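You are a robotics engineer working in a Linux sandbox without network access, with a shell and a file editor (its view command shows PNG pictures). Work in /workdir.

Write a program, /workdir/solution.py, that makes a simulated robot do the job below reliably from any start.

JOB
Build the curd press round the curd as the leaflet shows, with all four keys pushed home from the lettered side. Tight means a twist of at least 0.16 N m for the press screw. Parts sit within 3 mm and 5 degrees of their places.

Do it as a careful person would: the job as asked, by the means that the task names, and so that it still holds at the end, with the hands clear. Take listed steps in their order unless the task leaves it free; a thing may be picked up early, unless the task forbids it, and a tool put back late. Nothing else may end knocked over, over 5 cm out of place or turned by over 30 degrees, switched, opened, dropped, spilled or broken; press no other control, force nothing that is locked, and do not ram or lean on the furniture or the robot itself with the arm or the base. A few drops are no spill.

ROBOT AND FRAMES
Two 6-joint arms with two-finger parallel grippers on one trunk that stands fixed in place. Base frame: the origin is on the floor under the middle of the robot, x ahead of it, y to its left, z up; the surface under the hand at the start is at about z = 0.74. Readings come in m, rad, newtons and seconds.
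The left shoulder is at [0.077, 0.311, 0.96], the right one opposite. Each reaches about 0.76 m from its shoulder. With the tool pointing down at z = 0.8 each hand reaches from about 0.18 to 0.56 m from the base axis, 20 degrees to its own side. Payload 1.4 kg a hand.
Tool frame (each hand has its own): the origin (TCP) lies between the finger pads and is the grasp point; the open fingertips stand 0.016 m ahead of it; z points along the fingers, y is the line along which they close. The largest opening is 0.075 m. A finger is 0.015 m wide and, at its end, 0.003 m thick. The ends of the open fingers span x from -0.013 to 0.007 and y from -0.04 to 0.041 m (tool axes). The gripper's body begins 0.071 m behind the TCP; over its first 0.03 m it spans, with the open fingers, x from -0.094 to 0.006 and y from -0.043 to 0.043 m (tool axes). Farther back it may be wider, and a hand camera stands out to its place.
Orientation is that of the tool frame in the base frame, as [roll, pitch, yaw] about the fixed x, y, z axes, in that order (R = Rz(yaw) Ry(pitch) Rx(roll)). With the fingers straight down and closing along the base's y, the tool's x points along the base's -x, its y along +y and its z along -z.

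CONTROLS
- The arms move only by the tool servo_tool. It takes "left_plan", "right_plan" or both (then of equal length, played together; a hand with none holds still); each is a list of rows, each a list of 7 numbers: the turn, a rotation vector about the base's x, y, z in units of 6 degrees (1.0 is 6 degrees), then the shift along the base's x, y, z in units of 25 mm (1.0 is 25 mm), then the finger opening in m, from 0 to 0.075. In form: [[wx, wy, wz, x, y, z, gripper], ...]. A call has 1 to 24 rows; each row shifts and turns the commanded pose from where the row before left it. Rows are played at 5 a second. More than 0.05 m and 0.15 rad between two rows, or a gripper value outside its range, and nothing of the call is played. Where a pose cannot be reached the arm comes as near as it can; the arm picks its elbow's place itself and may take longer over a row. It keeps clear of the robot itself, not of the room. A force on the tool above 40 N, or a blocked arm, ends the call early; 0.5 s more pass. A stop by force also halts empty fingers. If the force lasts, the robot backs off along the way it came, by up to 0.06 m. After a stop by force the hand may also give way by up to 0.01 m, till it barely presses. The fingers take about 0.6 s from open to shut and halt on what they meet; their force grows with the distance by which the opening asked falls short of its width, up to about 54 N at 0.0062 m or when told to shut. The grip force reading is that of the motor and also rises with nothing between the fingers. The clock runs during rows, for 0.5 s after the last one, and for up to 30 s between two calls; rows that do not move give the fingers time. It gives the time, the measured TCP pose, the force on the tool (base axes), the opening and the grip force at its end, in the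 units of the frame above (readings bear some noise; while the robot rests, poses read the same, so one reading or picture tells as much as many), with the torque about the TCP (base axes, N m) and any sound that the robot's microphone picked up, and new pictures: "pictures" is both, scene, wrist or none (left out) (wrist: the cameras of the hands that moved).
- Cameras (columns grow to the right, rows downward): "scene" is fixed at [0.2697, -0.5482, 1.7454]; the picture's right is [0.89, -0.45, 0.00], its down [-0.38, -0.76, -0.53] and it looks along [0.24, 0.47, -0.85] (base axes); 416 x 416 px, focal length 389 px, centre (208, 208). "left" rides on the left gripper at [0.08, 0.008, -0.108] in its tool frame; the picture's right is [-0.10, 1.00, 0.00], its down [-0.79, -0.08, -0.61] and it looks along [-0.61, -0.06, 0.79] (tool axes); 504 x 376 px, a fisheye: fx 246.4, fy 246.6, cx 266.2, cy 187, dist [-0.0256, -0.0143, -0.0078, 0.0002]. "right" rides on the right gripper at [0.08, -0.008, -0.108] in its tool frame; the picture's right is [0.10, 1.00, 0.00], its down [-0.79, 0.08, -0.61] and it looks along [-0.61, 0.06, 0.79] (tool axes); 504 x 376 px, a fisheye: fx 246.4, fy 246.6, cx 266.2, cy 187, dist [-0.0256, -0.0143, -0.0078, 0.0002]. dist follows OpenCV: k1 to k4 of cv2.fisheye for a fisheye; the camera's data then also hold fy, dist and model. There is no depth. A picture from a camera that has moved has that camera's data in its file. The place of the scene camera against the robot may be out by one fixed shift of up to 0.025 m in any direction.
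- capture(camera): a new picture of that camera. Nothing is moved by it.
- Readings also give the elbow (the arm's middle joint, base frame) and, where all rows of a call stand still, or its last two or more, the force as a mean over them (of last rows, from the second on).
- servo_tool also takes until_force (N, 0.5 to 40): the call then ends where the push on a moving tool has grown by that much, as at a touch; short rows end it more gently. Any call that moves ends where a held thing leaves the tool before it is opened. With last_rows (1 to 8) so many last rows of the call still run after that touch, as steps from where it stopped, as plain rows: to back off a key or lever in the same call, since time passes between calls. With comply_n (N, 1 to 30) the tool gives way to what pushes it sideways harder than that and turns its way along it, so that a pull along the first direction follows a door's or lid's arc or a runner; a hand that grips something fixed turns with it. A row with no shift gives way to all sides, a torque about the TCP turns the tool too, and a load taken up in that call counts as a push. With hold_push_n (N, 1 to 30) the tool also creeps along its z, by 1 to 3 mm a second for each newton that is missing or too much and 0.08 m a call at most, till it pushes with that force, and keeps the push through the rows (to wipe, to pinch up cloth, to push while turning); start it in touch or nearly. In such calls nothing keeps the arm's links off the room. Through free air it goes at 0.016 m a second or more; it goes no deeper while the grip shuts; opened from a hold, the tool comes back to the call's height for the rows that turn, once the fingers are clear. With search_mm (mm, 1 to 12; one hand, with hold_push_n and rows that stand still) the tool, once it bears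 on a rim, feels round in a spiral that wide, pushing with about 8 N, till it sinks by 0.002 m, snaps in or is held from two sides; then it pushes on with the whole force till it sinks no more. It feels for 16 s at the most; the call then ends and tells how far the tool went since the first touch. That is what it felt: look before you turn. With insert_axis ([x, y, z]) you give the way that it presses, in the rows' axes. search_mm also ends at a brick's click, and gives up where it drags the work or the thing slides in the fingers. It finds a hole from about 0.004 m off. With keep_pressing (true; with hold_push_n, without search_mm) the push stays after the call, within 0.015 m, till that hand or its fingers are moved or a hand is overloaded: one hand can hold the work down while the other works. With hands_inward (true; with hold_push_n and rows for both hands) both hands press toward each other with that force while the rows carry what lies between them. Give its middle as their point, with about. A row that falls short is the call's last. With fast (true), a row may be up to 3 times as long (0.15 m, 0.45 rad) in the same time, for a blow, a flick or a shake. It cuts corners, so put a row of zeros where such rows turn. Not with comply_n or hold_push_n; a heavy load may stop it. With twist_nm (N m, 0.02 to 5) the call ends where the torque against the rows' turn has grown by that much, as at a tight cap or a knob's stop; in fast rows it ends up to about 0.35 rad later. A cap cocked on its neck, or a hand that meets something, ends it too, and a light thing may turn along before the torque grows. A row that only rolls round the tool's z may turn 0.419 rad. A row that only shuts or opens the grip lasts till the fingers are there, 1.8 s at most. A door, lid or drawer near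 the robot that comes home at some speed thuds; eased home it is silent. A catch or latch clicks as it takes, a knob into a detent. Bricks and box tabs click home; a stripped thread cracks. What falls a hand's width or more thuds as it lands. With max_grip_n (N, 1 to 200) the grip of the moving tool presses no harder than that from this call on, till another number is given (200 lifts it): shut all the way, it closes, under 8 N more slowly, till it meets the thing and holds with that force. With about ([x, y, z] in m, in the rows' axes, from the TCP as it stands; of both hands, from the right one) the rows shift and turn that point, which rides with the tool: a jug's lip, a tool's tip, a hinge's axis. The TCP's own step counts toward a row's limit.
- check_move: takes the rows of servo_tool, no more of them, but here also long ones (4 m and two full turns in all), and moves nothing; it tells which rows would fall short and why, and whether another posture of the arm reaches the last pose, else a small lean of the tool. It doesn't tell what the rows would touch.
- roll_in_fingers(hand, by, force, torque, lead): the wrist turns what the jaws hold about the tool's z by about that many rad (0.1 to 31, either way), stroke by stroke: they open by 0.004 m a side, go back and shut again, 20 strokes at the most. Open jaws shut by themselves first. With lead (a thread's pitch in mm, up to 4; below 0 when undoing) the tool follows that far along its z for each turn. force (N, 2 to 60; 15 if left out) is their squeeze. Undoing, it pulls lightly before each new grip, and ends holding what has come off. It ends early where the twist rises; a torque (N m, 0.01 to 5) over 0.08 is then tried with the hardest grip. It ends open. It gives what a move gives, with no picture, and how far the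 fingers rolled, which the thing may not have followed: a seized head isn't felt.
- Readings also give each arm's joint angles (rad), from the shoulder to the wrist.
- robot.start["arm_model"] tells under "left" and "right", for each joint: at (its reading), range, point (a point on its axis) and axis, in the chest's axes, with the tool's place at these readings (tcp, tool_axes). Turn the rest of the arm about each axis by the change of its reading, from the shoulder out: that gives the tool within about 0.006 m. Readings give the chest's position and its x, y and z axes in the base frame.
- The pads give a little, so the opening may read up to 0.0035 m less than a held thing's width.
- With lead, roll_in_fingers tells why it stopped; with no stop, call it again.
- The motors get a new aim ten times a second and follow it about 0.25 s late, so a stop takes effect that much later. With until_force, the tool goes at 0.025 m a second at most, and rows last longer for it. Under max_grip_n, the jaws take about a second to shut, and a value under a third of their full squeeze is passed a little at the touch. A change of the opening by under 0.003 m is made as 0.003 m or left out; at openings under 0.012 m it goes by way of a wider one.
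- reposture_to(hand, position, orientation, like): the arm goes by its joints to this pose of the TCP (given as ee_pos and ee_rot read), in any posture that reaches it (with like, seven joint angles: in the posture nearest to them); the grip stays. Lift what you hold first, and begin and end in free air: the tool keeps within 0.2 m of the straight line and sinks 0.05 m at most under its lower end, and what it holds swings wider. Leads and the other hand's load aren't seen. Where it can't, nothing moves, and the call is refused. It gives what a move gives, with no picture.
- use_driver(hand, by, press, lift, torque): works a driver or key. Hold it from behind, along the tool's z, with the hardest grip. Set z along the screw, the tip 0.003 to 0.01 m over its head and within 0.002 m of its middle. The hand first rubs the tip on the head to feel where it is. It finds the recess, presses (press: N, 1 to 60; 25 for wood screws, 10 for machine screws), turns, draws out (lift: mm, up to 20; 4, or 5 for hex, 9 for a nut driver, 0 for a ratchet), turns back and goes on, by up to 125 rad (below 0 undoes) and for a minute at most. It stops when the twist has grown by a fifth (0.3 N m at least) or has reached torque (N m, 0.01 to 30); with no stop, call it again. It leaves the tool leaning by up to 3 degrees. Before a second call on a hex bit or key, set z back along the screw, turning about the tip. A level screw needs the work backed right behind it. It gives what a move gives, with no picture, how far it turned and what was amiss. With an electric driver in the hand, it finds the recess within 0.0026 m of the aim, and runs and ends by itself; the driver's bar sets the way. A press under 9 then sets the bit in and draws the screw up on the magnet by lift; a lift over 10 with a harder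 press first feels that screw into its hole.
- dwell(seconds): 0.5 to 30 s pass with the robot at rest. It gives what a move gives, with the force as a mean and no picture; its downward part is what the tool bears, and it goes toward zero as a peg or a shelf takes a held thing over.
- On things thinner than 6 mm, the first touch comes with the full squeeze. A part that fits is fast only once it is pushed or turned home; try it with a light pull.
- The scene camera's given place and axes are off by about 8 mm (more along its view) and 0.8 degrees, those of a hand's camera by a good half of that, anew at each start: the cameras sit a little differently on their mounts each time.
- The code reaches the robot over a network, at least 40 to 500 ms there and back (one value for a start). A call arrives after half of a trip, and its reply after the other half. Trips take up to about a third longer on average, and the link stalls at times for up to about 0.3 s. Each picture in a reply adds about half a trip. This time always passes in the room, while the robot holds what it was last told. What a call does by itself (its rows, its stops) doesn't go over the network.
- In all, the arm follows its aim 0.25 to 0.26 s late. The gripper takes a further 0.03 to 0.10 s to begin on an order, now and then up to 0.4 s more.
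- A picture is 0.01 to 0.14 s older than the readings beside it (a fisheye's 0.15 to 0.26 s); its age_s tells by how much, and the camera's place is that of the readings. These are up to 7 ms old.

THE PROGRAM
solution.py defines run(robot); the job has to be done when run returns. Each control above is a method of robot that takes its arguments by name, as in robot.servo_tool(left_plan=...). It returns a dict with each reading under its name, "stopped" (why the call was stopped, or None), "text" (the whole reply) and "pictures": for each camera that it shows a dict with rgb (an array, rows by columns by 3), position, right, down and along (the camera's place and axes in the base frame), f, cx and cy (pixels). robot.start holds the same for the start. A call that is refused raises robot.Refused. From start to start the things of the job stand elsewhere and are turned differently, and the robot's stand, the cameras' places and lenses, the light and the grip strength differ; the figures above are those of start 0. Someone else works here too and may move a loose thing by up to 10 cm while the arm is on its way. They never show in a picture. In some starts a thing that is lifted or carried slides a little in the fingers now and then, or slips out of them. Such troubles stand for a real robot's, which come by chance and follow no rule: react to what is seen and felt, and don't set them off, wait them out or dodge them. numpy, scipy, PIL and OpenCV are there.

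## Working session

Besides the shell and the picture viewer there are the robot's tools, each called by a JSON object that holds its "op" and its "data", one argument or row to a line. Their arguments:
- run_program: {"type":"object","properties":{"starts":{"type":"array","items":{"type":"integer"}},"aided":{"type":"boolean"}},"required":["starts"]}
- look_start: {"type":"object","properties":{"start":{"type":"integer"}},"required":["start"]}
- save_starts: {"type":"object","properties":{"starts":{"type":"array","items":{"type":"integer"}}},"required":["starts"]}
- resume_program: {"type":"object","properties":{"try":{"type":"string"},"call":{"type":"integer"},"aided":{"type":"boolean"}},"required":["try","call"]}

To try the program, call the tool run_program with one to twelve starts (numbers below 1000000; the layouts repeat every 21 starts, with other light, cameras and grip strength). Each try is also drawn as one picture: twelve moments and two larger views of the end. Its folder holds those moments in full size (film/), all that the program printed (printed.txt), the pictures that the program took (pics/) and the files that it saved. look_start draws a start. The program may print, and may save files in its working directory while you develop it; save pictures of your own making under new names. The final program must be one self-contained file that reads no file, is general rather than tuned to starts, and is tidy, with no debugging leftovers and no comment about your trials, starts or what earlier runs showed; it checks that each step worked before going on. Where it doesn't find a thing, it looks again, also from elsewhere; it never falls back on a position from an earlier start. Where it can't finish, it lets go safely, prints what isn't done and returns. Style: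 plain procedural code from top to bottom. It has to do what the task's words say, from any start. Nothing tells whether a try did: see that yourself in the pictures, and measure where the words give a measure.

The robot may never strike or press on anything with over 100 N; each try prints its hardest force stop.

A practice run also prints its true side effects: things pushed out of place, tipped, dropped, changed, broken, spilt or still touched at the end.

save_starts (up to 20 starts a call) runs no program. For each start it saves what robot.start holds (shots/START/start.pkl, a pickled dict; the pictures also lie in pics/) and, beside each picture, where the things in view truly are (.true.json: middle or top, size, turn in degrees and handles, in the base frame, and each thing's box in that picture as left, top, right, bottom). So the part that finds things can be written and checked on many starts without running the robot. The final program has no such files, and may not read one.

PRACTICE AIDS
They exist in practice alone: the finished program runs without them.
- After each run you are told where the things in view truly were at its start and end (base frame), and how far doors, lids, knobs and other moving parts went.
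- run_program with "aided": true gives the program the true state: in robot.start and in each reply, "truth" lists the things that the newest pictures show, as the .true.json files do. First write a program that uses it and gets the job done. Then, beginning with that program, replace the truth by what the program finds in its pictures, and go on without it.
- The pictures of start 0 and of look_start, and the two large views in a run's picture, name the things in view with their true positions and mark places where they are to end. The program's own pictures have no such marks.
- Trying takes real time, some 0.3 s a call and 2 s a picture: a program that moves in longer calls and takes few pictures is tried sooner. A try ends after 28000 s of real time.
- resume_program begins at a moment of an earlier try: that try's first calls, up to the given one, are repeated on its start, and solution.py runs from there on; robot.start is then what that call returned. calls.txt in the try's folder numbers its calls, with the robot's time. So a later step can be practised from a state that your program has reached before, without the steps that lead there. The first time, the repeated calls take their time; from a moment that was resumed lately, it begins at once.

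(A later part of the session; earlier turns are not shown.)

```bash
cd /workdir && cat src/l_screw.py src/m_job.py src/h_room.py
```

```text
# ---------------------------------------------------------------- turning the screw

HANDLE = 58 * MM * Z
PITCH = 2 * MM
FORK = 18 * MM
HOVER = 28 * MM
PLAY = 18 * DEG
TIGHT = 0.45
STROKES = 24


def fork_pose(screw, R):
    return frame(carry(pose_of(screw), HANDLE), R) @ frame(-PAD_POINT * Z)


def over_pad(screw):
    """How far the screw's tip is above the place of the pad's top."""
    return (inv(pose_of(job.base)) @ pose_of(screw))[2, 3] - 91 * MM


def plan_strokes(screw):
    """The arm, and its tool's orientation at the start of a stroke, that leave most room to roll half a turn round the handle."""
    options, solids = [], obstacles(screw)
    for arm, lean, swing in itertools.product(job.arms, range(10, 36, 5), (-20, 0, 20)):
        outward = pose_of(screw)[:3, 3] - pose_of(arm.parent)[:3, 3]
        R = aim(np.arctan2(outward[1], outward[0]) / DEG + swing, lean) @ rz(np.arange(-150, 151, 5) * DEG)
        over, high, low = (posture(arm, shifted(fork_pose(screw, R), height * Z)) for height in (HOVER, 10 * MM, -over_pad(screw) - 5 * MM))
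        free = np.minimum(leeway(high), leeway(low)) * (leeway(over) > 0.04)
        marks = np.full(len(R), -np.inf)
        marks[free > 0.02] = np.minimum(free[free > 0.02] / 0.12, 1) + np.minimum(arm_room(arm, low[free > 0.02], WIDE, solids) / (5 * MM), 1)
        options += [(marks[k - 2:k + 43].min() - lean / 30, arm, R[k]) for k in range(2, len(R) - 42)]
    mark, arm, R = max(options, key=lambda option: option[0])
    if not np.isfinite(mark):
        raise Trouble("no hand can turn the screw")
    return arm, R


def handle_roll(screw, R):
    """The roll from R, within half a turn, at which the fingers lie along the screw's handle."""
    along = R.T @ pose_of(screw)[:3, 0]
    return wrap(np.arctan2(along[1], along[0]) - 80 * DEG, np.pi) + 80 * DEG


def roll_of(arm, R):
    """How far the tool is rolled from R."""
    return wrap(yaw_of(R.T @ pose_of(arm)[:3, :3]) - np.pi / 2) + np.pi / 2


def roll_path(arm, screw, R, end):
    start = roll_of(arm, R)
    angles = np.linspace(start, end, int(abs(end - start) / 0.145) + 2)[1:]
    return np.vstack([arm.q, reachable(arm, fork_pose(screw, R @ rz(angles)))])


def roll(arm, screw, R, end):
    """Roll the fingers, which lie loosely round the handle; a stop, as when they come off it, leaves them as they are."""
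    postures = roll_path(arm, screw, R, end)
    try:
        drive(arm, postures, 0 * postures, twist_nm=0.7 * TIGHT)
    except Trouble:
        arm.opening = arm.width


def stroke(arm, screw, R):
    """Turn the screw as far as the wrist goes, in shorter steps as it nears the pad and bears on it; whether it has become tight."""
    start, firm = roll_of(arm, R), 0
    step, limit = 2 * np.pi if over_pad(screw) > 2.5 * MM else 15 * DEG, np.pi + PLAY
    try:
        set_fingers(arm, FORK)
        for _ in range(40):
            roll(arm, screw, R, min(roll_of(arm, R) + step, limit))
            firm = firm + 1 if arm.twist > TIGHT else 0
            step, limit = (5 * DEG, np.pi + PLAY + 12 * DEG) if arm.twist > 0.4 * TIGHT else (15 * DEG, np.pi + PLAY)
            if firm == 2 or roll_of(arm, R) > limit - 4 * DEG:
                break
        turned = max(roll_of(arm, R) - PLAY - start, 0)
        screw.local = screw.local @ frame(-turned / (2 * np.pi) * PITCH * Z, rz(-turned))
        loosen(screw, spread([0.3, 0.3, 8], [0.2, 0.2, 0.5]))
        roll(arm, screw, R, roll_of(arm, R) - PLAY)
    finally:
        set_fingers(arm, WIDE)
    return firm == 2


def tighten(screw):
    """Turn the screw down, half a turn at a time, till it bears on the pad and is tight; the other hand's camera watches."""
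    arm, R = plan_strokes(screw)
    T = fork_pose(screw, R @ rz(handle_roll(screw, R)))
    make_way(arm, reachable(arm, T)[None])
    travel(arm, shifted(T, HOVER * Z), 40 * MM)
    screens = [part for q in posture(arm, fork_pose(screw, R @ rz(np.arange(0, 3.6, 0.5)))) for part in arm_solids(arm, q, WIDE)]
    watch(other_arm(arm), carry(pose_of(screw), SCREW.points[::20]), lambda ways: 2 * np.abs(ways[:, 2] - 0.3), screens)
    inspect(arm, screw, screw.seat)
    land(arm, fork_pose(screw, R @ rz(handle_roll(screw, R))))
    for _ in range(STROKES):
        tight = stroke(arm, screw, R) and over_pad(screw) < 3 * MM
        if tight or over_pad(screw) < -8 * MM:
            break
        follow(arm, roll_path(arm, screw, R, 0))
        inspect(arm, screw, screw.seat)
        if abs(handle_roll(screw, R)) > 8 * DEG:
            follow(arm, roll_path(arm, screw, R, handle_roll(screw, R)))
    glide(arm, shifted(pose_of(arm), HOVER * Z))
    return tight


# ---------------------------------------------------------------- the job

HALF_TURNS, QUARTER_TURNS, EIGHTH_TURNS = (rz(np.arange(n) * 2 * np.pi / n) for n in (2, 4, 8))
KEY_TURNS = [ry(k * np.pi / 2) for k in range(4)]


def begin(robot):
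    job.robot, job.covariance, job.nodes, job.things, job.built = robot, np.zeros((0, 0)), [], [], []
    job.chance, job.berth, job.in_the_way, job.tight = np.random.default_rng(0), BERTH, None, False
    job.arms = [add_arm(name) for name in HANDS]
    job.trays, job.base = [add_thing(name + " tray") for name in HANDS], add_thing("base")
    take_readings(robot.start)
    for arm in job.arms:
        arm.q_seen = arm.q


def overlook():
    """Take four pictures of the table with each hand; only one hand at a time is over the middle."""
    for arm in job.arms:
        arm.views = [None] * 4
    for order in ((1, 1), (3, 3), (0, 2), (2, 0)):
        for arm, k in zip(job.arms, order):
            travel(arm, lookouts(arm, 0)[k], WIDE)
            picture = job.robot.capture(camera=arm.name)["pictures"][arm.name]
            if k == 1:
                find_camera(arm, picture)
            take_view(arm, picture)
            arm.views[k] = keep_view(arm)
    return True


def survey_side(arm, tray, names):
    """Find a tray and the loose parts on its side; if the tray does not show, take other pictures for the next try."""
    middle, over, far, near = arm.views
    get_bearings(over)
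    observe(over, job.base)
    if not find_tray(arm, tray, [over, middle, far, near]):
        arm.views = [view_from(arm, T) for T in lookouts(arm, 1)]
        return False
    for name in names:
        find(add_thing(name, arm.side), arm.views, side_region(arm, inner=0.03))
    return True


def survey():
    """Find the base, the trays and the parts; a part that is hidden now is searched for when its turn comes."""
    persist("the table cannot be overlooked", overlook)
    if not find(job.base, [arm.views[0] for arm in job.arms], ((0.33, -0.2), (0.66, 0.2)), count=3):
        persist("the base is nowhere to be seen", seek, job.base)
    for arm, tray, names in zip(job.arms, job.trays, (("curd", "plate", "follower", "pad"), ("beam", "screw"))):
        persist(f"the {tray.name} is nowhere to be seen", survey_side, arm, tray, names)


def find_lettered_side():
    """Look at the long sides of the base, and turn what is known of it so that its -y is the side with the keyholes."""
    base, signs, options = job.base, [(0, 0, 0)], []
    if base.lost:
        seek(base)
    for arm, side in itertools.product(job.arms, BOTH):
        T = pose_of(base)
        holes = carry(T, np.array([[x, 66.5 * side, -18.7] for x in (-100, -90, 90, 100)]) * MM)
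        options.append((*best_view(arm, holes, lambda ways: 2.5 - 2.5 * side * ways @ T[:3, 1]), arm))
    for _, T, arm in sorted(options, key=lambda option: option[0]):
        if T is not None:
            travel(arm, T, WIDE)
            if not look(arm, base):
                lose(base, "the base is not where it was")
            signs += keyhole_signs(arm.view, base)
        side, shows, weight = np.array(signs).T
        total = side * shows @ weight
        if np.sign(total) * (side * np.maximum(shows, 0)) @ weight > 2.5 and abs(total) > 0.6 * weight.sum():
            break
    if abs(total) < max(2.5, 0.4 * weight.sum()):
        raise Trouble("the keyholes of the base do not show")
    base.local = base.local @ frame(R=HALF_TURNS[int(total > 0)])


def base_seats():
    """Places on the bare table between the trays where both arms reach the press, its lettered side to the right with room for the keys."""
    x, y, yaw = np.array(list(itertools.product(range(400, 461, 10), range(-100, 101, 5), (-25, -20, -15, -10, -5)))).T
    cost = np.abs(x - 420) / 40 + np.abs(y) / 100 + np.abs(yaw + 15) / 20
    poses = frame(np.column_stack([x * MM, y * MM, np.full(len(x), TABLE + 45 * MM)]), rz(yaw * DEG))
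    rim = carry(poses, BASE.points[BASE.points[:, 2] < -39 * MM][::3])
    for solids, wanted in (([(tray.form, tray.local) for tray in job.trays], 12 * MM), (obstacles(job.base, *job.trays), 30 * MM)):
        room = clearance(rim + 5 * MM * Z, 0, solids, floor=0)
        cost += np.where(room > 5 * MM, np.maximum(1 - room / wanted, 0), np.inf)
    lanes = carry(poses, np.array([(x, y, -18.7) for x in (-100, 100) for y in range(-75, -200, -10)]) * MM)
    cost += np.maximum(1 - clearance(lanes, 8 * MM, obstacles(job.base, *job.trays, *parts("long key"), *parts("upright")), floor=0) / (15 * MM), 0)
    return [seat_for(job.base, None, poses[k, :3, 3] / MM, poses[k, :3, :3], cost=cost[k]) for k in np.argsort(cost)[:3] if np.isfinite(cost[k])]


def set_base():
    """Put the base in its place; done when a look at it there shows that it lies the right way round."""
    find_lettered_side()
    if job.base.seat is not None and sits(job.base, job.base.seat):
        return True
    install(job.base, base_seats())
    return False


def parts(name):
    """The parts of a kind, the nearest first."""
    return sorted((thing for thing in job.things if thing.name == name), key=lambda thing: np.inf if thing.local is None else pose_of(thing)[0, 3])


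def seats_for(thing, on, place, turns, *entry, **more):
    return [seat_for(thing, on, place, R, *entry, **more) for R in turns]


def fit_part(thing, *seat, **more):
    install(thing, seats_for(thing, *seat, **more))


def build():
    """The steps of the leaflet."""
    base = job.base
    (plate,), (curd,), (follower,), (pad,), (beam,), (screw,) = map(parts, ("plate", "curd", "follower", "pad", "beam", "screw"))
    side_boards, end_boards, uprights, long_keys, short_keys = map(parts, ("side board", "end board", "upright", "long key", "short key"))
    persist("the base could not be set out with its lettered side to the right", set_base)
    fit_part(plate, base, (0, 0, -3), HALF_TURNS, -Z, 3, (3, -2.5, 0), (2.8, 4, 0), [(2.6, 2.6, 0)])
    fit_part(curd, base, (0, 0, 8), HALF_TURNS)
    for board, side, R in zip(side_boards, BOTH, HALF_TURNS):
        fit_part(board, base, (0, 37.4 * side, -12), [R], -Z, 12, (4, 3 * side, 0), (3.5, 4.5, 0), [(0, 3, 0), (3.5, 0, 0)])
    for board, end in zip(end_boards, (1, -1)):
        fit_part(board, base, (50 * end, 0, 0), HALF_TURNS, -Z, 62, (2.5 * end, -1.2, 0), (10, 8, 0), [(2.6, 0, 0)])
    fit_part(follower, base, (0, 0, 48), HALF_TURNS, -Z, 14, (3, -2.5, 0), (3.3, 4.9, 0), [(2.8, 0.9, 0)])
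    fit_part(pad, follower, (0, 0, 23), QUARTER_TURNS, -Z, 8, (2.5 * np.sign(follower.local[0, 0]), 0, 0), (9, 0, 0), [(2.8, 0, 0)])
    mortises = [seats_for(uprights[0], base, (100 * end, 0, -32), HALF_TURNS, -Z, 32, (3 * end, 3, 0), (7, 7, 0), [(3, 3, 0)]) for end in (1, -1)]
    uprights[0].stopovers = mortises[1]
    for upright, seats in zip(uprights, mortises):
        install(upright, seats)
    for key, end in zip(sorted(long_keys, key=lambda key: -pose_of(key)[1, 3]), BOTH):
        fit_part(key, base, (100 * end, -65, -18.7), KEY_TURNS, Y, 88, rest=42)
    fit_part(beam, base, (0, 0, 100.5), HALF_TURNS, -Z, 46)
    for key, upright in zip(short_keys, uprights):
        flip = HALF_TURNS[int(upright.local[0, 0] < 0)].round()
        fit_part(key, upright, flip @ [0, -20, 159.5], [flip @ R for R in KEY_TURNS], flip @ Y, 31, rest=7)
    fit_part(screw, beam, (0, 0, 3), EIGHTH_TURNS, -Z, 19, (2 * np.sign(beam.local[0, 0]), 0, 0), (8, 0, 0), [(2.5, 0, 0)], drop=10)
    for key in long_keys + short_keys:
        recheck(key)
    persist("the screw does not become tight", tighten, screw)
    job.tight = True
    for key in short_keys + long_keys:
        recheck(key)


def stand_clear(arm):
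    """Put down what the hand still holds, and draw the arm back to its rest."""
    if arm.held is not None:
        put(arm, plan_move(arm.held, []).seat)
    park(arm)
    return True


def run(robot):
    begin(robot)
    try:
        survey()
        build()
    except (Trouble, np.linalg.LinAlgError) as trouble:
        left_over = [thing.name for thing in job.things if thing.name in GRASPS and thing not in (job.base, *job.built)]
        print(f"The press is not finished: {trouble}. Not in place: {', '.join(left_over) or 'nothing'}. The screw is {'' if job.tight else 'not '}tight.")
    for arm in job.arms:
        try:
            persist(f"The {arm.name} hand is not clear.", stand_clear, arm)
        except Trouble as trouble:
            print(trouble)


# ---------------------------------------------------------------- room to move

def solid(*blocks):
    return SimpleNamespace(boxes=np.array(blocks), low=np.min(blocks, (0, 1)), high=np.max(blocks, (0, 1)))


TRUNK = solid(block(280, 860, 800, 865, x=28), block(70, 70, 860, 1500, x=-30))
BEYOND_REACH = solid(*[block(400, 800, 740, top, x=near + 200, y=y) for near, top, y in ((690, 785, -400), (710, 835, -400), (740, 1000, -400), (760, 1000, 400))])
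LINK = solid(block(300, 80, -40, 75, x=125))
BERTH = 50 * MM
LOOSE_ROOM = np.array([[-1.5], [1.5]]) * MM


def gripper_solid(opening):
    reach = opening / MM / 2
    return solid(*[block(8 - back, thick, top, bottom, x=(8 + back) / 2, y=s * (reach + thick / 2)) for s in BOTH
                   for back, thick, top, bottom in ((-16, 4, 2, 16), (-30, 7, -14, 2), (-50, 15, -35, -14), (-78, 24, -60, -35))],
                 block(106, 100, -101, -60, x=-41), block(76, 76, -275, -101, x=-44), block(115, 40, -150, -100, x=48))


def gripper_balls(opening):
    """Balls, as x, y, z and radius in the tool's frame, that cover the gripper."""
    balls = [(x, s * (opening / MM / 2 + r), z, r) for s in BOTH
             for z, back, r in ((15.3, -8, 1.5), (8, -13, 2), (0, -20, 2.6), (-10, -28, 3.2), (-22, -38, 5), (-36, -54, 8), (-50, -70, 11.5))
             for x in np.linspace(back + r, 9 - r, 4)]
    balls += [(x, y, -76, 20) for x in (-78, -53, -28, -3) for y in (-34, 0, 34)]
    balls += [(-44, 0, -110, 48), (-44, 0, -160, 48), (87, 0, -117, 28), (55, 0, -128, 18), (25, 0, -135, 18)]
    return np.array(balls) * MM


def posture(arm, T):
    """The joint readings at which the tool truly is at T."""
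    return joints_for(arm.side, inv(pose_of(arm.parent)) @ T) - true_joints(arm, 0)


def tool_at(arm, q):
    return pose_of(arm.parent) @ chain(arm.side, true_joints(arm, q))[2]


def arm_solids(arm, q, opening):
    axes, points, T = chain(arm.side, true_joints(arm, q))
    shoulder = pose_of(arm.parent)
    links = [(unit(b - a), a) for a, b in zip(points[1:3], points[2:4])]
    return [(gripper_solid(opening), shoulder @ T)] + [
        (LINK, shoulder @ frame(start, np.column_stack([way, axes[1], np.cross(way, axes[1])]))) for way, start in links]


def other_arm(arm):
    return job.arms[arm is job.arms[0]]


def cleats():
    return [(solid(*CLEATS[hand]), tray.local) for hand, tray in zip(HANDS, job.trays) if tray.local is not None]


def obstacles(*but):
    """The shapes and poses of all that the arms have to keep clear of, besides each other; a lost thing counts where it last was."""
    things = [(thing.form if thing.parent or thing in (job.base, *job.trays) else solid(*thing.form.boxes + LOOSE_ROOM), pose_of(thing))
              for thing in known_things() if thing not in but]
    return things + cleats() + [(TRUNK, np.eye(4)), (BEYOND_REACH, np.eye(4))]


def box_distance(points, low, high):
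    beyond = np.maximum(low.astype(np.float32) - points, points - high.astype(np.float32))
    outside = np.maximum(beyond, 0)
    return np.sqrt(np.einsum("ij,ij->i", outside, outside)) + np.minimum(np.maximum(np.maximum(beyond[:, 0], beyond[:, 1]), beyond[:, 2]), 0)


def clearance(centres, radii, solids, far=50 * MM, floor=TABLE):
    """For each set of balls, the least distance to the table and the solids, up to far."""
    flat = centres.reshape(-1, 3).astype(np.float32)
    radii = np.broadcast_to(radii, centres.shape[:-1]).ravel().astype(np.float32)
    room = np.minimum(flat[:, 2] - floor - radii, far)
    for form, T in solids:
        corners = carry(T, corners_of([np.array([form.low, form.high])])[0])
        near = np.arange(len(flat))
        for axis in (2, 1, 0):
            near = near[np.abs(flat[near, axis] - corners[:, axis].mean()) < np.ptp(corners[:, axis]) / 2 + radii[near] + far]
        local = carry(inv(T), flat[near]).astype(np.float32)
        for box in form.boxes if len(near) else ():
            room[near] = np.minimum(room[near], box_distance(local, *box) - radii[near])
    return room.reshape(centres.shape[:-1]).min(-1, initial=far)


def arm_room(arm, q, opening, solids, load=(), **bounds):
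    """The clearance of an arm at each of the postures q; load are points that ride with the tool."""
    _, points, T = chain(arm.side, true_joints(arm, q))
    balls = np.vstack([gripper_balls(opening), np.pad(np.reshape(load, (-1, 3)), ((0, 0), (0, 1)))])
    links = [points[..., 2, :] + share * (points[..., 3, :] - points[..., 2, :]) for share in (0, 0.25, 0.5, 0.75, 1)]
    centres = np.concatenate([carry(T, balls[:, :3]), np.stack(links, -2)], -2)
    return clearance(carry(pose_of(arm.parent), centres), np.r_[balls[:, 3], [55 * MM] * 5], solids, **bounds)


def arm_gap(arm, q, solids):
    """How much more than their berth lies between an arm at each of the postures q and the solids of the other one."""
    return arm_room(arm, q, WIDE, solids, load_of(arm), far=job.berth + 30 * MM, floor=0) - job.berth


def load_of(arm):
    if arm.held is None:
        return ()
    return carry(arm.held.local, thinned(arm.held.form.points, 150))


def raised(arm, q, height, inward):
    """A posture with the tool higher up and nearer the shoulder, leaning outward as far as that takes."""
    T = tool_at(arm, q)
    across = unit(np.cross(T[:3, 3] - pose_of(arm.parent)[:3, 3], Z))
    options = posture(arm, nudged(T, np.array([[*across * lean, *(np.cross(across, Z) * inward + height * Z)] for lean in np.arange(0, 1, 0.1)])))
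    possible = (leeway(options) > min(0.05, leeway(q)) - 1e-6) & (np.abs(options - q).max(1) < 1.5)
    return options[possible.argmax()] if possible.any() else q - [0, height / 0.4, 0, 0, 0, 0]


def arch(start, over_start, over_goal, goal):
    t = np.linspace(0, 1, 16 + int(np.abs(goal - start) @ [25, 25, 20, 10, 10, 8]))[:, None]
    s = 1 - t
    return s ** 5 * start + (5 * s ** 4 * t + 10 * s ** 3 * t ** 2) * over_start + (10 * s ** 2 * t ** 3 + 5 * s * t ** 4) * over_goal + t ** 5 * goal


def route(arm, goal, opening):
    """Postures that lead clear of everything to the posture goal, arching as high as needed; None if there are none."""
    other, load, ends = other_arm(arm), load_of(arm), np.array([arm.q, goal])
    solids, screens = obstacles(arm.held), arm_solids(other, other.q, other.width)

    def rooms(q):
        return np.array([arm_room(arm, q, opening, solids, load) - 20 * MM, arm_gap(arm, q, screens)])

    at_ends = rooms(ends)[:, None]
    lifts = np.array([(0, 0), (30, 0), (60, 0), (100, 0), (70, 60), (150, 0), (140, 100), (220, 0), (200, 160)]) * MM
    overs = [[raised(arm, q, *lift) for lift in lifts] for q in ends]
    best = -7 * MM, None
    for i, j in sorted(itertools.product(range(len(lifts)), repeat=2), key=lambda pair: pair[0] ** 2 + pair[1] ** 2):
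        path = arch(arm.q, overs[0][i], overs[1][j], goal)
        if leeway(path).min() < min(0.03, leeway(ends).min()) - 0.01:
            continue
        away = norm(tool_at(arm, path)[:, None, :3, 3] - tool_at(arm, ends)[:, :3, 3])
        spare = (rooms(path) - np.minimum(0, (at_ends - 1 * MM + 0.15 * away).min(-1))).min()
        best = max(best, (spare, path), key=lambda pair: pair[0])
        if spare >= -1e-6:
            break
    return best[1]
```

```bash
cd /workdir && cat src/i_grasp.py src/c_parts.py
```

```text
# ---------------------------------------------------------------- choosing a grasp

PAD_POINT = 10 * MM
OPENING_ROOM = 9 * MM


def pinches(points, axes, width, leans=range(-48, 49, 6), skews=(0,), top=1000, spare=0):
    """Tool poses in a part's frame that close along the axes at the points (x, y, z in mm, and a cost), at many leans.

    A skewed tool comes at the part askew, with a wider span, and the part rights itself between the closing fingers.
    """
    axis, point, flip, lean, skew = map(np.array, zip(*itertools.product(axes, points, BOTH, leans, skews)))
    closing, down = axis * flip[:, None], np.where(np.abs(axis[:, 2:]) > 0.9, Y, -Z)
    R = np.stack([np.cross(closing, down), closing, down], -1) @ ry(lean * DEG)
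    tool, gripped = (frame(point[:, :3] * MM, axes) @ frame(-PAD_POINT * Z) for axes in (R @ rx(skew * DEG), R))
    bite = top - (carry(tool, [[0, s * width * MM / 2, 16 * MM] for s in BOTH])[..., 2] / MM).max(1)
    cost = point[:, 3] + np.abs(skew) / 15 + np.maximum(8 - bite, 0) / 8
    span = width + spare + 6 * np.ceil(np.abs(skew) / 12)
    return tuple(column[bite > 3] for column in (tool, gripped, np.full(len(R), width * MM), span * MM, cost))


def grasp_table(*groups):
    tool, gripped, width, span, cost = map(np.concatenate, zip(*groups))
    return SimpleNamespace(tool=tool, gripped=gripped, width=width, span=span, cost=cost)


def some_of(table, rows):
    return SimpleNamespace(**{name: column[rows] for name, column in vars(table).items()})


def unhindered(form, table):
    """Those of the grasps with which a part stays clear of the gripper's body."""
    body = gripper_balls(WIDE)
    body = body[body[:, 2] < -60 * MM]
    return some_of(table, clearance(carry(table.tool, body[:, :3]), body[:, 3], [(form, np.eye(4))], floor=-1) > 3 * MM)


ALL_ROUND = rz(np.arange(12) * np.pi / 12) @ Y
SKEWS = range(-24, 25, 6)
STEEP = range(-78, 79, 6)
KEY_GRASPS = grasp_table(pinches([(0, y, z, abs(y + 11) / 20 + (z - 2) / 10) for y in (-11, -15, -19) for z in (2, 4, 6)], [X], 16, STEEP))
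GRASPS = {
    "base": grasp_table(pinches([(x, 0, -4, abs(x) / 15) for x in (0, -12, 12)], [Y], 60.4, skews=(0, -8, 8))),
    "plate": grasp_table(pinches([(x, 0, z, abs(x) / 40) for x in (0, -15, 15, -30, 30) for z in (12, 13)], [Y], 57, skews=SKEWS, top=12)),
    "curd": grasp_table(pinches([(x, 0, z, abs(x) / 12 + (z - 20) / 20) for x in (0, -8, 8) for z in (20, 28)], [Y], 54, skews=SKEWS, top=40)),
    "side board": grasp_table(pinches([(x, 0, z, abs(x) / 50 + abs(z - 68) / 30) for x in (0, -25, 25) for z in (64, 68, 70, 72)], [Y], 14, skews=SKEWS, top=74)),
    "end board": grasp_table(pinches([(0, y, z, abs(y) / 25 + abs(z - 56) / 30) for y in (0, -12, 12) for z in (52, 56, 58, 60)], [X], 10, skews=SKEWS, top=62)),
    "follower": grasp_table(pinches([(0, 0, 22, 0), (0, 0, 26, 0.3)], ALL_ROUND, 32)),
    "pad": grasp_table(pinches([(0, 0, z, (z - 15) / 6) for z in (15, 17, 19)], ALL_ROUND, 18, STEEP),
                       pinches([(0, 4, z, 0.3) for z in (9.5, 13)], [X], 18, STEEP), pinches([(0, y, 9.5, 0.5) for y in (2, 4.5)], [Z], 19, range(108, 253, 6))),
    "upright": unhindered(UPRIGHT, grasp_table(pinches([(0, 0, z, abs(z - 100) / 100) for z in (70, 85, 100, 115, 125)], [Y], 26, range(-90, 91, 3)))),
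    "long key": KEY_GRASPS,
    "short key": KEY_GRASPS,
    "beam": grasp_table(pinches([(x, 0, z, abs(x) / 50 + (z - 11) / 40) for x in (0, -20, 20, -40, 40) for z in (11, 15, 19)], [Y], 40, skews=SKEWS, top=22)),
    "screw": grasp_table(pinches([(0, 0, 57, 0)], [Y], 14), pinches([(0, y, 55, 0.2) for y in (0, -4, 4)], [X], 56, range(-126, 127, 6), (0, -12, 12), spare=5),
                         pinches([(0, y, 12, 1.5) for y in (-2, 2)], [X], 14.2, (-99, -90, -81, 81, 90, 99)))}


def opening_for(width):
    return min(width + OPENING_ROOM, WIDE)


def rate_poses(arm, T, width, solids, rated):
    """Lower the marks in rated by how cramped the arm is with the tool at T; minus infinity where it cannot be there."""
    live = np.isfinite(rated)
    marks = np.full(rated.shape, -np.inf)
    for size in np.unique(width):
        some = live & (width == size)
        q = posture(arm, T[some])
        free = leeway(q)
        room = np.full(len(q), -1.0)
        room[free > 0.03] = arm_room(arm, q[free > 0.03], opening_for(size), solids)
        marks[some] = np.where(room > -1 * MM, -np.maximum(5 * np.maximum(0.2 - free, 0), np.maximum(1 - room / (5 * MM), 0) ** 2), -np.inf)
    return np.minimum(rated, marks)


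def ways_out(T):
    """Three directions in which the hand may leave a pose: backward, slanting and upward."""
    return np.array([unit(-T[..., :3, 2] * (1 - share) + Z * share) for share in (0, 0.5, 1)])


def rate_visit(arm, T, width, solids, rated):
    """Rate tool poses that the open hand has to get to or leave, for each of its ways out."""
    rated = rate_poses(arm, T, width, solids, rated)
    marks = np.array([rated - 0.02 * i for i in range(3)])
    for (i, way), distance in itertools.product(enumerate(ways_out(T)), (15 * MM, 45 * MM)):
        marks[i] = rate_poses(arm, shifted(T, way * distance), width, solids, marks[i])
    return marks


def rate_pick(arm, table, T, solids, way=Z):
    """Marks for taking a thing that lies at T with each grasp, and drawing it out along way."""
    tools = T @ table.tool
    marks = rate_poses(arm, shifted(tools, 25 * MM * way), table.span, [], np.where(tools[..., 2, 2] < -0.3, 0.0, -np.inf))
    return rate_visit(arm, tools, table.span, solids, marks) - table.cost / 2 - 0.3 * (1 + tools[..., 2, 2])


def rate_place(arm, table, T, before, solids):
    """Marks for bringing a thing by way of the poses before to T with each grasp, and leaving it there."""
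    tools = T @ table.gripped
    marks = np.zeros(tools.shape[:-2])
    for U in (*before, T):
        marks = rate_poses(arm, U @ table.gripped, table.width - OPENING_ROOM, solids, marks)
    return rate_visit(arm, tools, table.width, solids, marks) - table.cost / 2 - 0.3 * (1 + tools[..., 2, 2])


def seat_for(thing, on, place, R, way=-Z, depth=5, lead=(0, 0, 0), slant=(0, 0, 0), shoves=(), rest=0, drop=0, cost=0.0):
    """A place (mm) for a part on another (None: the room): how it is turned, and the way and depth that it goes in.

    With a lead, the part is offered that far aside and slanted by so many degrees, so that one corner, its toe,
    goes in first; the shoves (N), one after the other, take the toe into the seat's corner.
    With a rest, the hand lets go so many mm short of the place and then pokes the part home; with a drop, it lets it fall that far.
    """
    local, aside = frame((np.array(place) - rest * way) * MM, R), np.array(lead) * MM
    corners = carry(local, corners_of(thing.form.boxes).reshape(-1, 3))
    front = corners[corners @ way > (corners @ way).max() - 0.5 * MM]
    middle, half = (front.max(0) + front.min(0)) / 2, np.ptp(front, axis=0) / 2
    return Node(on=on, local=local, way=way, depth=(depth - rest) * MM, rest=rest * MM, drop=drop * MM, cost=cost, aside=aside,
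                slant=np.sign(aside) * slant * DEG, shoves=[-np.sign(aside) * shove for shove in shoves],
                toe=carry(inv(local), middle - np.sign(aside) * half), foot=carry(inv(local), middle), sole=carry(inv(local), front))


def moved_seat(seat, by):
    """The seat as if it lay elsewhere; its mouth moves only sideways."""
    return Node(**{**vars(seat), "local": shifted(seat.local, by), "depth": seat.depth + by @ seat.way})


def seat_pose(seat):
    return pose_of(seat.on) @ seat.local


def seat_way(seat):
    return pose_of(seat.on)[:3, :3] @ seat.way


def entry_pose(seat, deep, aside=0.0, slanted=0.0):
    """The pose of a part whose toe has gone deep past the seat's mouth, with shares of the seat's lead and slant."""
    local = pivot(carry(seat.local, seat.toe), np.cross(seat.way, seat.slant * slanted)) @ seat.local
    return pose_of(seat.on) @ shifted(local, seat.way * (deep - seat.depth) + seat.aside * aside)


def misfit(thing, seat):
    """How far a part is short of its seat, how far beside its line, and how much it is turned from it."""
    T, home, way = pose_of(thing), seat_pose(seat), seat_way(seat)
    off = carry(home, seat.foot) - carry(T, seat.foot)
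    angle = np.arccos(min(1.0, abs(T[:3, 2] @ home[:3, 2]))) if thing.name in ("pad", "screw") else norm(gap(T, home)[:3])
    return off @ way, norm(off - way * (off @ way)), angle


def sunk(thing, seat, point):
    """How far a point of a part's sole has gone past the mouth of its seat."""
    return seat.depth - (carry(seat_pose(seat), point) - carry(pose_of(thing), point)) @ seat_way(seat)


def engaged(thing, seat):
    """Whether a part is already some way into a seat."""
    short, beside, angle = misfit(thing, seat)
    return seat.on is not None and short < seat.depth - 6 * MM and beside < 3 * MM and angle < 8 * DEG


def rate_seat(arm, thing, table, seat, solids):
    entry = [entry_pose(seat, -15 * MM, 1, 1), entry_pose(seat, 0, 1, 1), entry_pose(seat, 0), entry_pose(seat, seat.depth / 2)]
    before = [pose_of(thing)] if engaged(thing, seat) else entry
    return rate_place(arm, table, seat_pose(seat), before, solids).max(0) - seat.cost


def is_roomy(form, spots, solids, room):
    """For each of the spots, whether a thing there has level ground and nothing else that far all round it."""
    points = carry(spots, thinned(form.points, 60))
    heights = np.array([ground((points + room * way).reshape(-1, 3)).reshape(points.shape[:2]) for way in (X, -X, Y, -Y)])
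    return (np.ptp(heights, axis=(0, 2)) == 0) & (clearance(points + (room + 8 * MM) * Z, 0, solids) > room + 6 * MM)


def free_spots(thing, solids):
    """Poses in which a thing could be put down on the level, clear of everything else. The stubby pad may be let go aslant."""
    form, rng, count = thing.form, np.random.default_rng(thing.detours + len(thing.misses)), 3000
    rests = np.array([R for R, _, _ in thing.kind.rests if form is not SCREW or R is not FLAT])
    R = rz(rng.uniform(0, 2 * np.pi, count)) @ rests[rng.integers(len(rests), size=count)]
    R = turn(rng.uniform(-1, 1, (count, 3)) * 15 * DEG * (form is PAD)) @ R
    middles = rng.uniform([0.34, -0.48, 0], [0.58, 0.48, 0], (count, 3))
    middles[::3, :2] = carry(thing.origin, middle_of(form))[:2] + rng.normal(0, 30 * MM, (count // 3, 2))
    spots = frame(middles, R) @ frame(-middle_of(form))
    points = carry(spots, thinned(form.points, 60))
    spots = shifted(spots, (ground(middles) - points[..., 2].min(1))[:, None] * Z)
    return spots[(points[..., 0].min(1) > 0.29) & (np.abs(points[..., 1]).max(1) < 0.56) & is_roomy(form, spots, solids, 6 * MM)]


def rate_stopovers(thing, spots, seats, solids):
    """For each spot, the mark of the best way on from there to one of the seats, if need be by way of a spot that is much like it."""
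    table, marks = GRASPS[thing.name], np.full(len(spots), -6.0)
    if thing.form is PAD:
        spots = np.array([pad_at_rest(T) for T in spots])
    for arm in job.arms if seats else ():
        place = np.max([rate_seat(arm, thing, table, seat, solids) for seat in seats], 0)
        rows = best_rows(place)
        marks = np.maximum(marks, (rate_pick(arm, some_of(table, rows), spots[:, None], solids).max(0) + place[rows]).max(1, initial=-np.inf))
    return np.maximum(marks, (marks - 2 - np.linalg.norm(spots[:, None] - spots, axis=(2, 3))).max(1))


def plan_move(thing, seats):
    """The best arm and grasp to take a thing to one of the seats; else to a stopover or a free spot, to take it anew there.

    Grasps like those that have missed count for less, and so does each further detour.
    """
    solids, options = obstacles(thing), [(-np.inf, None, 0, None)]
    if thing.parent in job.arms:
        arms, picks = [thing.parent], [np.zeros(1)]
        table = grasp_table((inv(thing.local)[None], inv(thing.local)[None], [thing.parent.grip_width], [thing.parent.grip_width], [0.0]))
        options.append((-20, thing.parent, 0, seat_for(thing, None, thing.origin[:3, 3] / MM, thing.origin[:3, :3])))
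    else:
        arms, table = job.arms, GRASPS[thing.name]
        thing.origin, thing.awkward = pose_of(thing), False
        missed = sum(np.exp(-np.square((pose_of(thing) @ table.tool - T) * [2, 2, 2, 50]).sum((1, 2))) for T in thing.misses)
        picks = [rate_pick(arm, table, pose_of(thing), solids, -seat_way(thing.seat) if thing.seat else Z).max(0) - missed for arm in arms]
    detours = [(seat, rate_stopovers(thing, seat_pose(seat)[None], seats, solids)[0] - 0.7) for seat in thing.stopovers if not engaged(thing, seat)]
    for (arm, pick), (seat, onward) in itertools.product(zip(arms, picks), [] if thing.awkward else [(seat, 0) for seat in seats] + detours):
        rows = np.flatnonzero(np.isfinite(pick))
        if len(rows):
            marks = pick[rows] + rate_seat(arm, thing, some_of(table, rows), seat, solids) + onward
            options.append((marks.max(), arm, rows[marks.argmax()], seat))
    spots, toll = None, 0.5 + 0.4 * max(0, thing.detours - 1)
    for batch, enough in enumerate((-1.3, -2.2, -3, -4)):
        if max(option[0] for option in options) > enough + 0.5 - toll - min((seat.cost for seat in seats), default=0):
            break
        spots = free_spots(thing, solids) if spots is None else spots
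        some = spots[120 * batch:120 * batch + 120]
        if not len(some):
            break
        onward = rate_stopovers(thing, some, seats, solids) - 0.3 * ~is_roomy(thing.form, some, solids, 18 * MM)
        for arm, pick in zip(arms, picks):
            rows = best_rows(pick)
            if len(rows):
                marks = rate_place(arm, some_of(table, rows), some[:, None], [shifted(some[:, None], 20 * MM * Z)], solids).max(0)
                marks += pick[rows] + onward[:, None] - toll
                k, i = np.unravel_index(marks.argmax(), marks.shape)
                options.append((marks[k, i], arm, rows[i], seat_for(thing, None, some[k, :3, 3] / MM, some[k, :3, :3])))
    mark, arm, row, seat = max(options, key=lambda option: option[0])
    if arm is None:
        lose(thing, f"no hand can take the {thing.name} to its place")
    return SimpleNamespace(mark=mark, arm=arm, grasp=some_of(table, [row]), seat=seat)


def best_rows(marks, count=30):
    """The best few grasps, and a spread of the others that are possible."""
    order = np.argsort(-marks)[:np.isfinite(marks).sum()]
    return np.unique(np.r_[order[:count // 2], order[:len(order) // 2 + 1:max(1, len(order) // count)]])


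FINGERTIPS = np.array([(x, s * y, z) for x, y, z in ((-6.3, 1.5, 14.2), (7.5, 2, 16.3), (8, 6.3, -12.7), (-41, 2, -26)) for s in BOTH]) * MM
KEY_END = -22 * MM * Y


def plan_poke(key, seat):
    """The arm, and its tool's pose when the key is home, for pushing the key with shut fingertips while the camera sees it from the side."""
    way, end = seat_way(seat), carry(seat_pose(seat), KEY_END)
    swing, lean, roll = np.array(list(itertools.product(range(-45, 46, 15), range(15, 66, 10), range(-180, 180, 15)))).T
    R = aim(np.arctan2(way[1], way[0]) / DEG + swing, lean, roll)
    shares = np.exp((way @ R) @ FINGERTIPS.T / (1.5 * MM))
    tips = shares @ FINGERTIPS / shares.sum(1, keepdims=True)
    tools, options = frame(end, R) @ frame(-tips), []
    for arm in job.arms:
        marks = np.where(tips[:, 2] > 13.5 * MM, 0.0, -np.inf)
        for back in np.linspace(-4 * MM, misfit(key, seat)[0] + 15 * MM, 3):
            marks = rate_poses(arm, shifted(tools, -back * way), np.full(len(R), -OPENING_ROOM), obstacles(key), marks)
        marks -= (unit(carry(tools, arm.camera.local[:3, 3]) - end - 25 * MM * way) @ way) ** 2 + 0.3 * (1 - way @ R[:, :, 2].T)
        options.append((marks.max(), arm, tools[marks.argmax()]))
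    mark, arm, T = max(options, key=lambda option: option[0])
    if not np.isfinite(mark):
        raise Trouble(f"no hand can push the {key.name} home")
    return arm, T
def key_shape(shank):
    """A key along y, from the shoulder of its head; the tip is tapered."""
    taper = [((4 * a, shank - 5, 4 * b), (2.2 * a, shank, 2.2 * b)) for a in BOTH for b in BOTH]
    return shape([block(16, 22, -8, 8, y=-11), block(8, shank - 5, -4, 4, y=(shank - 5) / 2), block(4.4, 5, -2.2, 2.2, y=shank - 2.5)],
                 lines=taper, skip=[block(9, 4.9, -5, 5, y=shank - 5 + 2.45)], fillet=1)


def square(size, z):
    return [((a * size / 2, b * size / 2, z), (-b * size / 2, a * size / 2, z)) for a in BOTH for b in BOTH]


BASE = shape([block(270, 130, -40, 0)],
             [block(26.6, 26.6, -32, 1, x=100 * s) for s in BOTH] + [block(140.6, 14.4, -12, 1, y=37.4 * s) for s in BOTH]
             + [block(89, 58, -3, 1)] + [block(9, 110, -23.2, -14.2, x=100 * s, y=-20) for s in BOTH], step=4)
PLATE = shape([block(88, 57, 0, 11)], [block(3, 70, 8, 12, x=12.1 * (i - 2.5)) for i in range(6)])
PLATE.weights[(np.abs(PLATE.points[:, :2]) < np.array([43, 28]) * MM).all(1)] *= 0.3
CURD = shape([block(84, 54, 0, 40)], skip=[block(9, 9, z - 4.5, z + 4.5, 42 * a, 27 * b) for a in BOTH for b in BOTH for z in (0, 40)], fillet=4)
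SIDE_BOARD = shape([block(140, 14, 0, 74)], [block(10.8, 10, -1, 75, x=50 * s, y=7) for s in BOTH])
END_BOARD = shape([block(9.8, 70, 0, 62)], fillet=1.5)
FOLLOWER = shape([block(88, 59, 0, 10)], rounds=[(0, 0, 16, 10, 31), (0, 0, 9.3, 31, 31)])
PAD = shape([], rounds=[(0, 0, 9, 0, 19)], fillet=1.6)
UPRIGHT = shape([block(26, 26, 0, 132.5), block(18, 18, 132.5, 174), block(12, 12, 174, 178)],
                [block(9, 40, z - 4.5, z + 4.5) for z in (13, 159.5)], skip=[block(20, 20, 173.9, 177.9)])
LONG_KEY = key_shape(88)
SHORT_KEY = key_shape(42)
BEAM = shape([block(250, 40, 0, 22)], [block(19, 19, -1, 23, x=100 * s) for s in BOTH], [(0, 0, 7.9, 22, 22)], square(22, 22), step=3)
SCREW = shape([block(56, 13.4, 46, 64)], rounds=[(0, 0, 7.1, 0, 37.5), (0, 0, 12, 37.5, 46)], fillet=2)
HOLDER = shape([], rounds=[(0, 0, 14, 0, 20), (0, 0, 7.8, 20, 20)])
TRAYS = {"left": shape([block(276.6, 291.3, -10, 0)], step=5), "right": shape([block(283, 288.6, -10, 0)], step=5)}
CLEATS = {"left": [block(26, 32, 0, 12, x, y) for x in (56.3, 111.3) for y in (65, -90.5)],
          "right": [block(6, 22, 0, 4, x, y) for x, y in ((-32, 114.6), (-32, 64.6), (-76, 14.6), (-76, -35.4))]}

FLAT = np.eye(3)
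ON_SIDE = rx(90 * DEG)
ALONG_X = rz(-90 * DEG)


def kind(form, colour, *rests):
    """rests: the ways a part may lie, each as its orientation, the heights of its outlines in mm and its period in degrees."""
    return SimpleNamespace(form=form, colour=colour, rests=rests)


KINDS = {
    "left tray": kind(TRAYS["left"], "pale", (rz(-30 * DEG), [5], 60)),
    "right tray": kind(TRAYS["right"], "pale", (rz(-30 * DEG), [5], 60)),
    "base": kind(BASE, "oak", (FLAT, [40], 180)),
    "beam": kind(BEAM, "walnut", (FLAT, [21], 180)),
    "long key": kind(LONG_KEY, "red", (FLAT, [11], 360)),
    "short key": kind(SHORT_KEY, "blue", (FLAT, [11], 360)),
    "curd": kind(CURD, "white", (FLAT, [39], 180)),
    "plate": kind(PLATE, "walnut", (FLAT, [7.9], 180)),
    "side board": kind(SIDE_BOARD, "oak", (FLAT, [73], 360)),
    "end board": kind(END_BOARD, "walnut", (FLAT, [61], 180)),
    "upright": kind(UPRIGHT, "oak", (ON_SIDE @ rz(90 * DEG), [21], 360)),
    "follower": kind(FOLLOWER, "oak", (FLAT, [9, 30], 180)),
    "holder": kind(HOLDER, "oak", (FLAT, [19], 1)),
    "screw": kind(SCREW, "black", (ON_SIDE, [11], 360), (FLAT, [62], 180)),
    "pad": kind(PAD, "brass", (FLAT, [18], 1), (ON_SIDE, [9], 180))}

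# The racks and rests of the trays: what each is made for, where (mm) and how turned.
RACKS = {
    "left": [(name, (x, y, 0), R) for name, y, R in (("side board", 65, ALONG_X), ("end board", -90.5, FLAT)) for x in (56.3, 111.3)],
    "right": [("long key", (-108, y, 8), ALONG_X) for y in (114.6, 64.6)] + [("short key", (-108, y, 8), ALONG_X) for y in (14.6, -35.4)]
    + [("upright", (x, 124.4, 13), ON_SIDE @ rz(90 * DEG)) for x in (0, 52)] + [("holder", (-87.4, -98.8, 0), FLAT)]}
```

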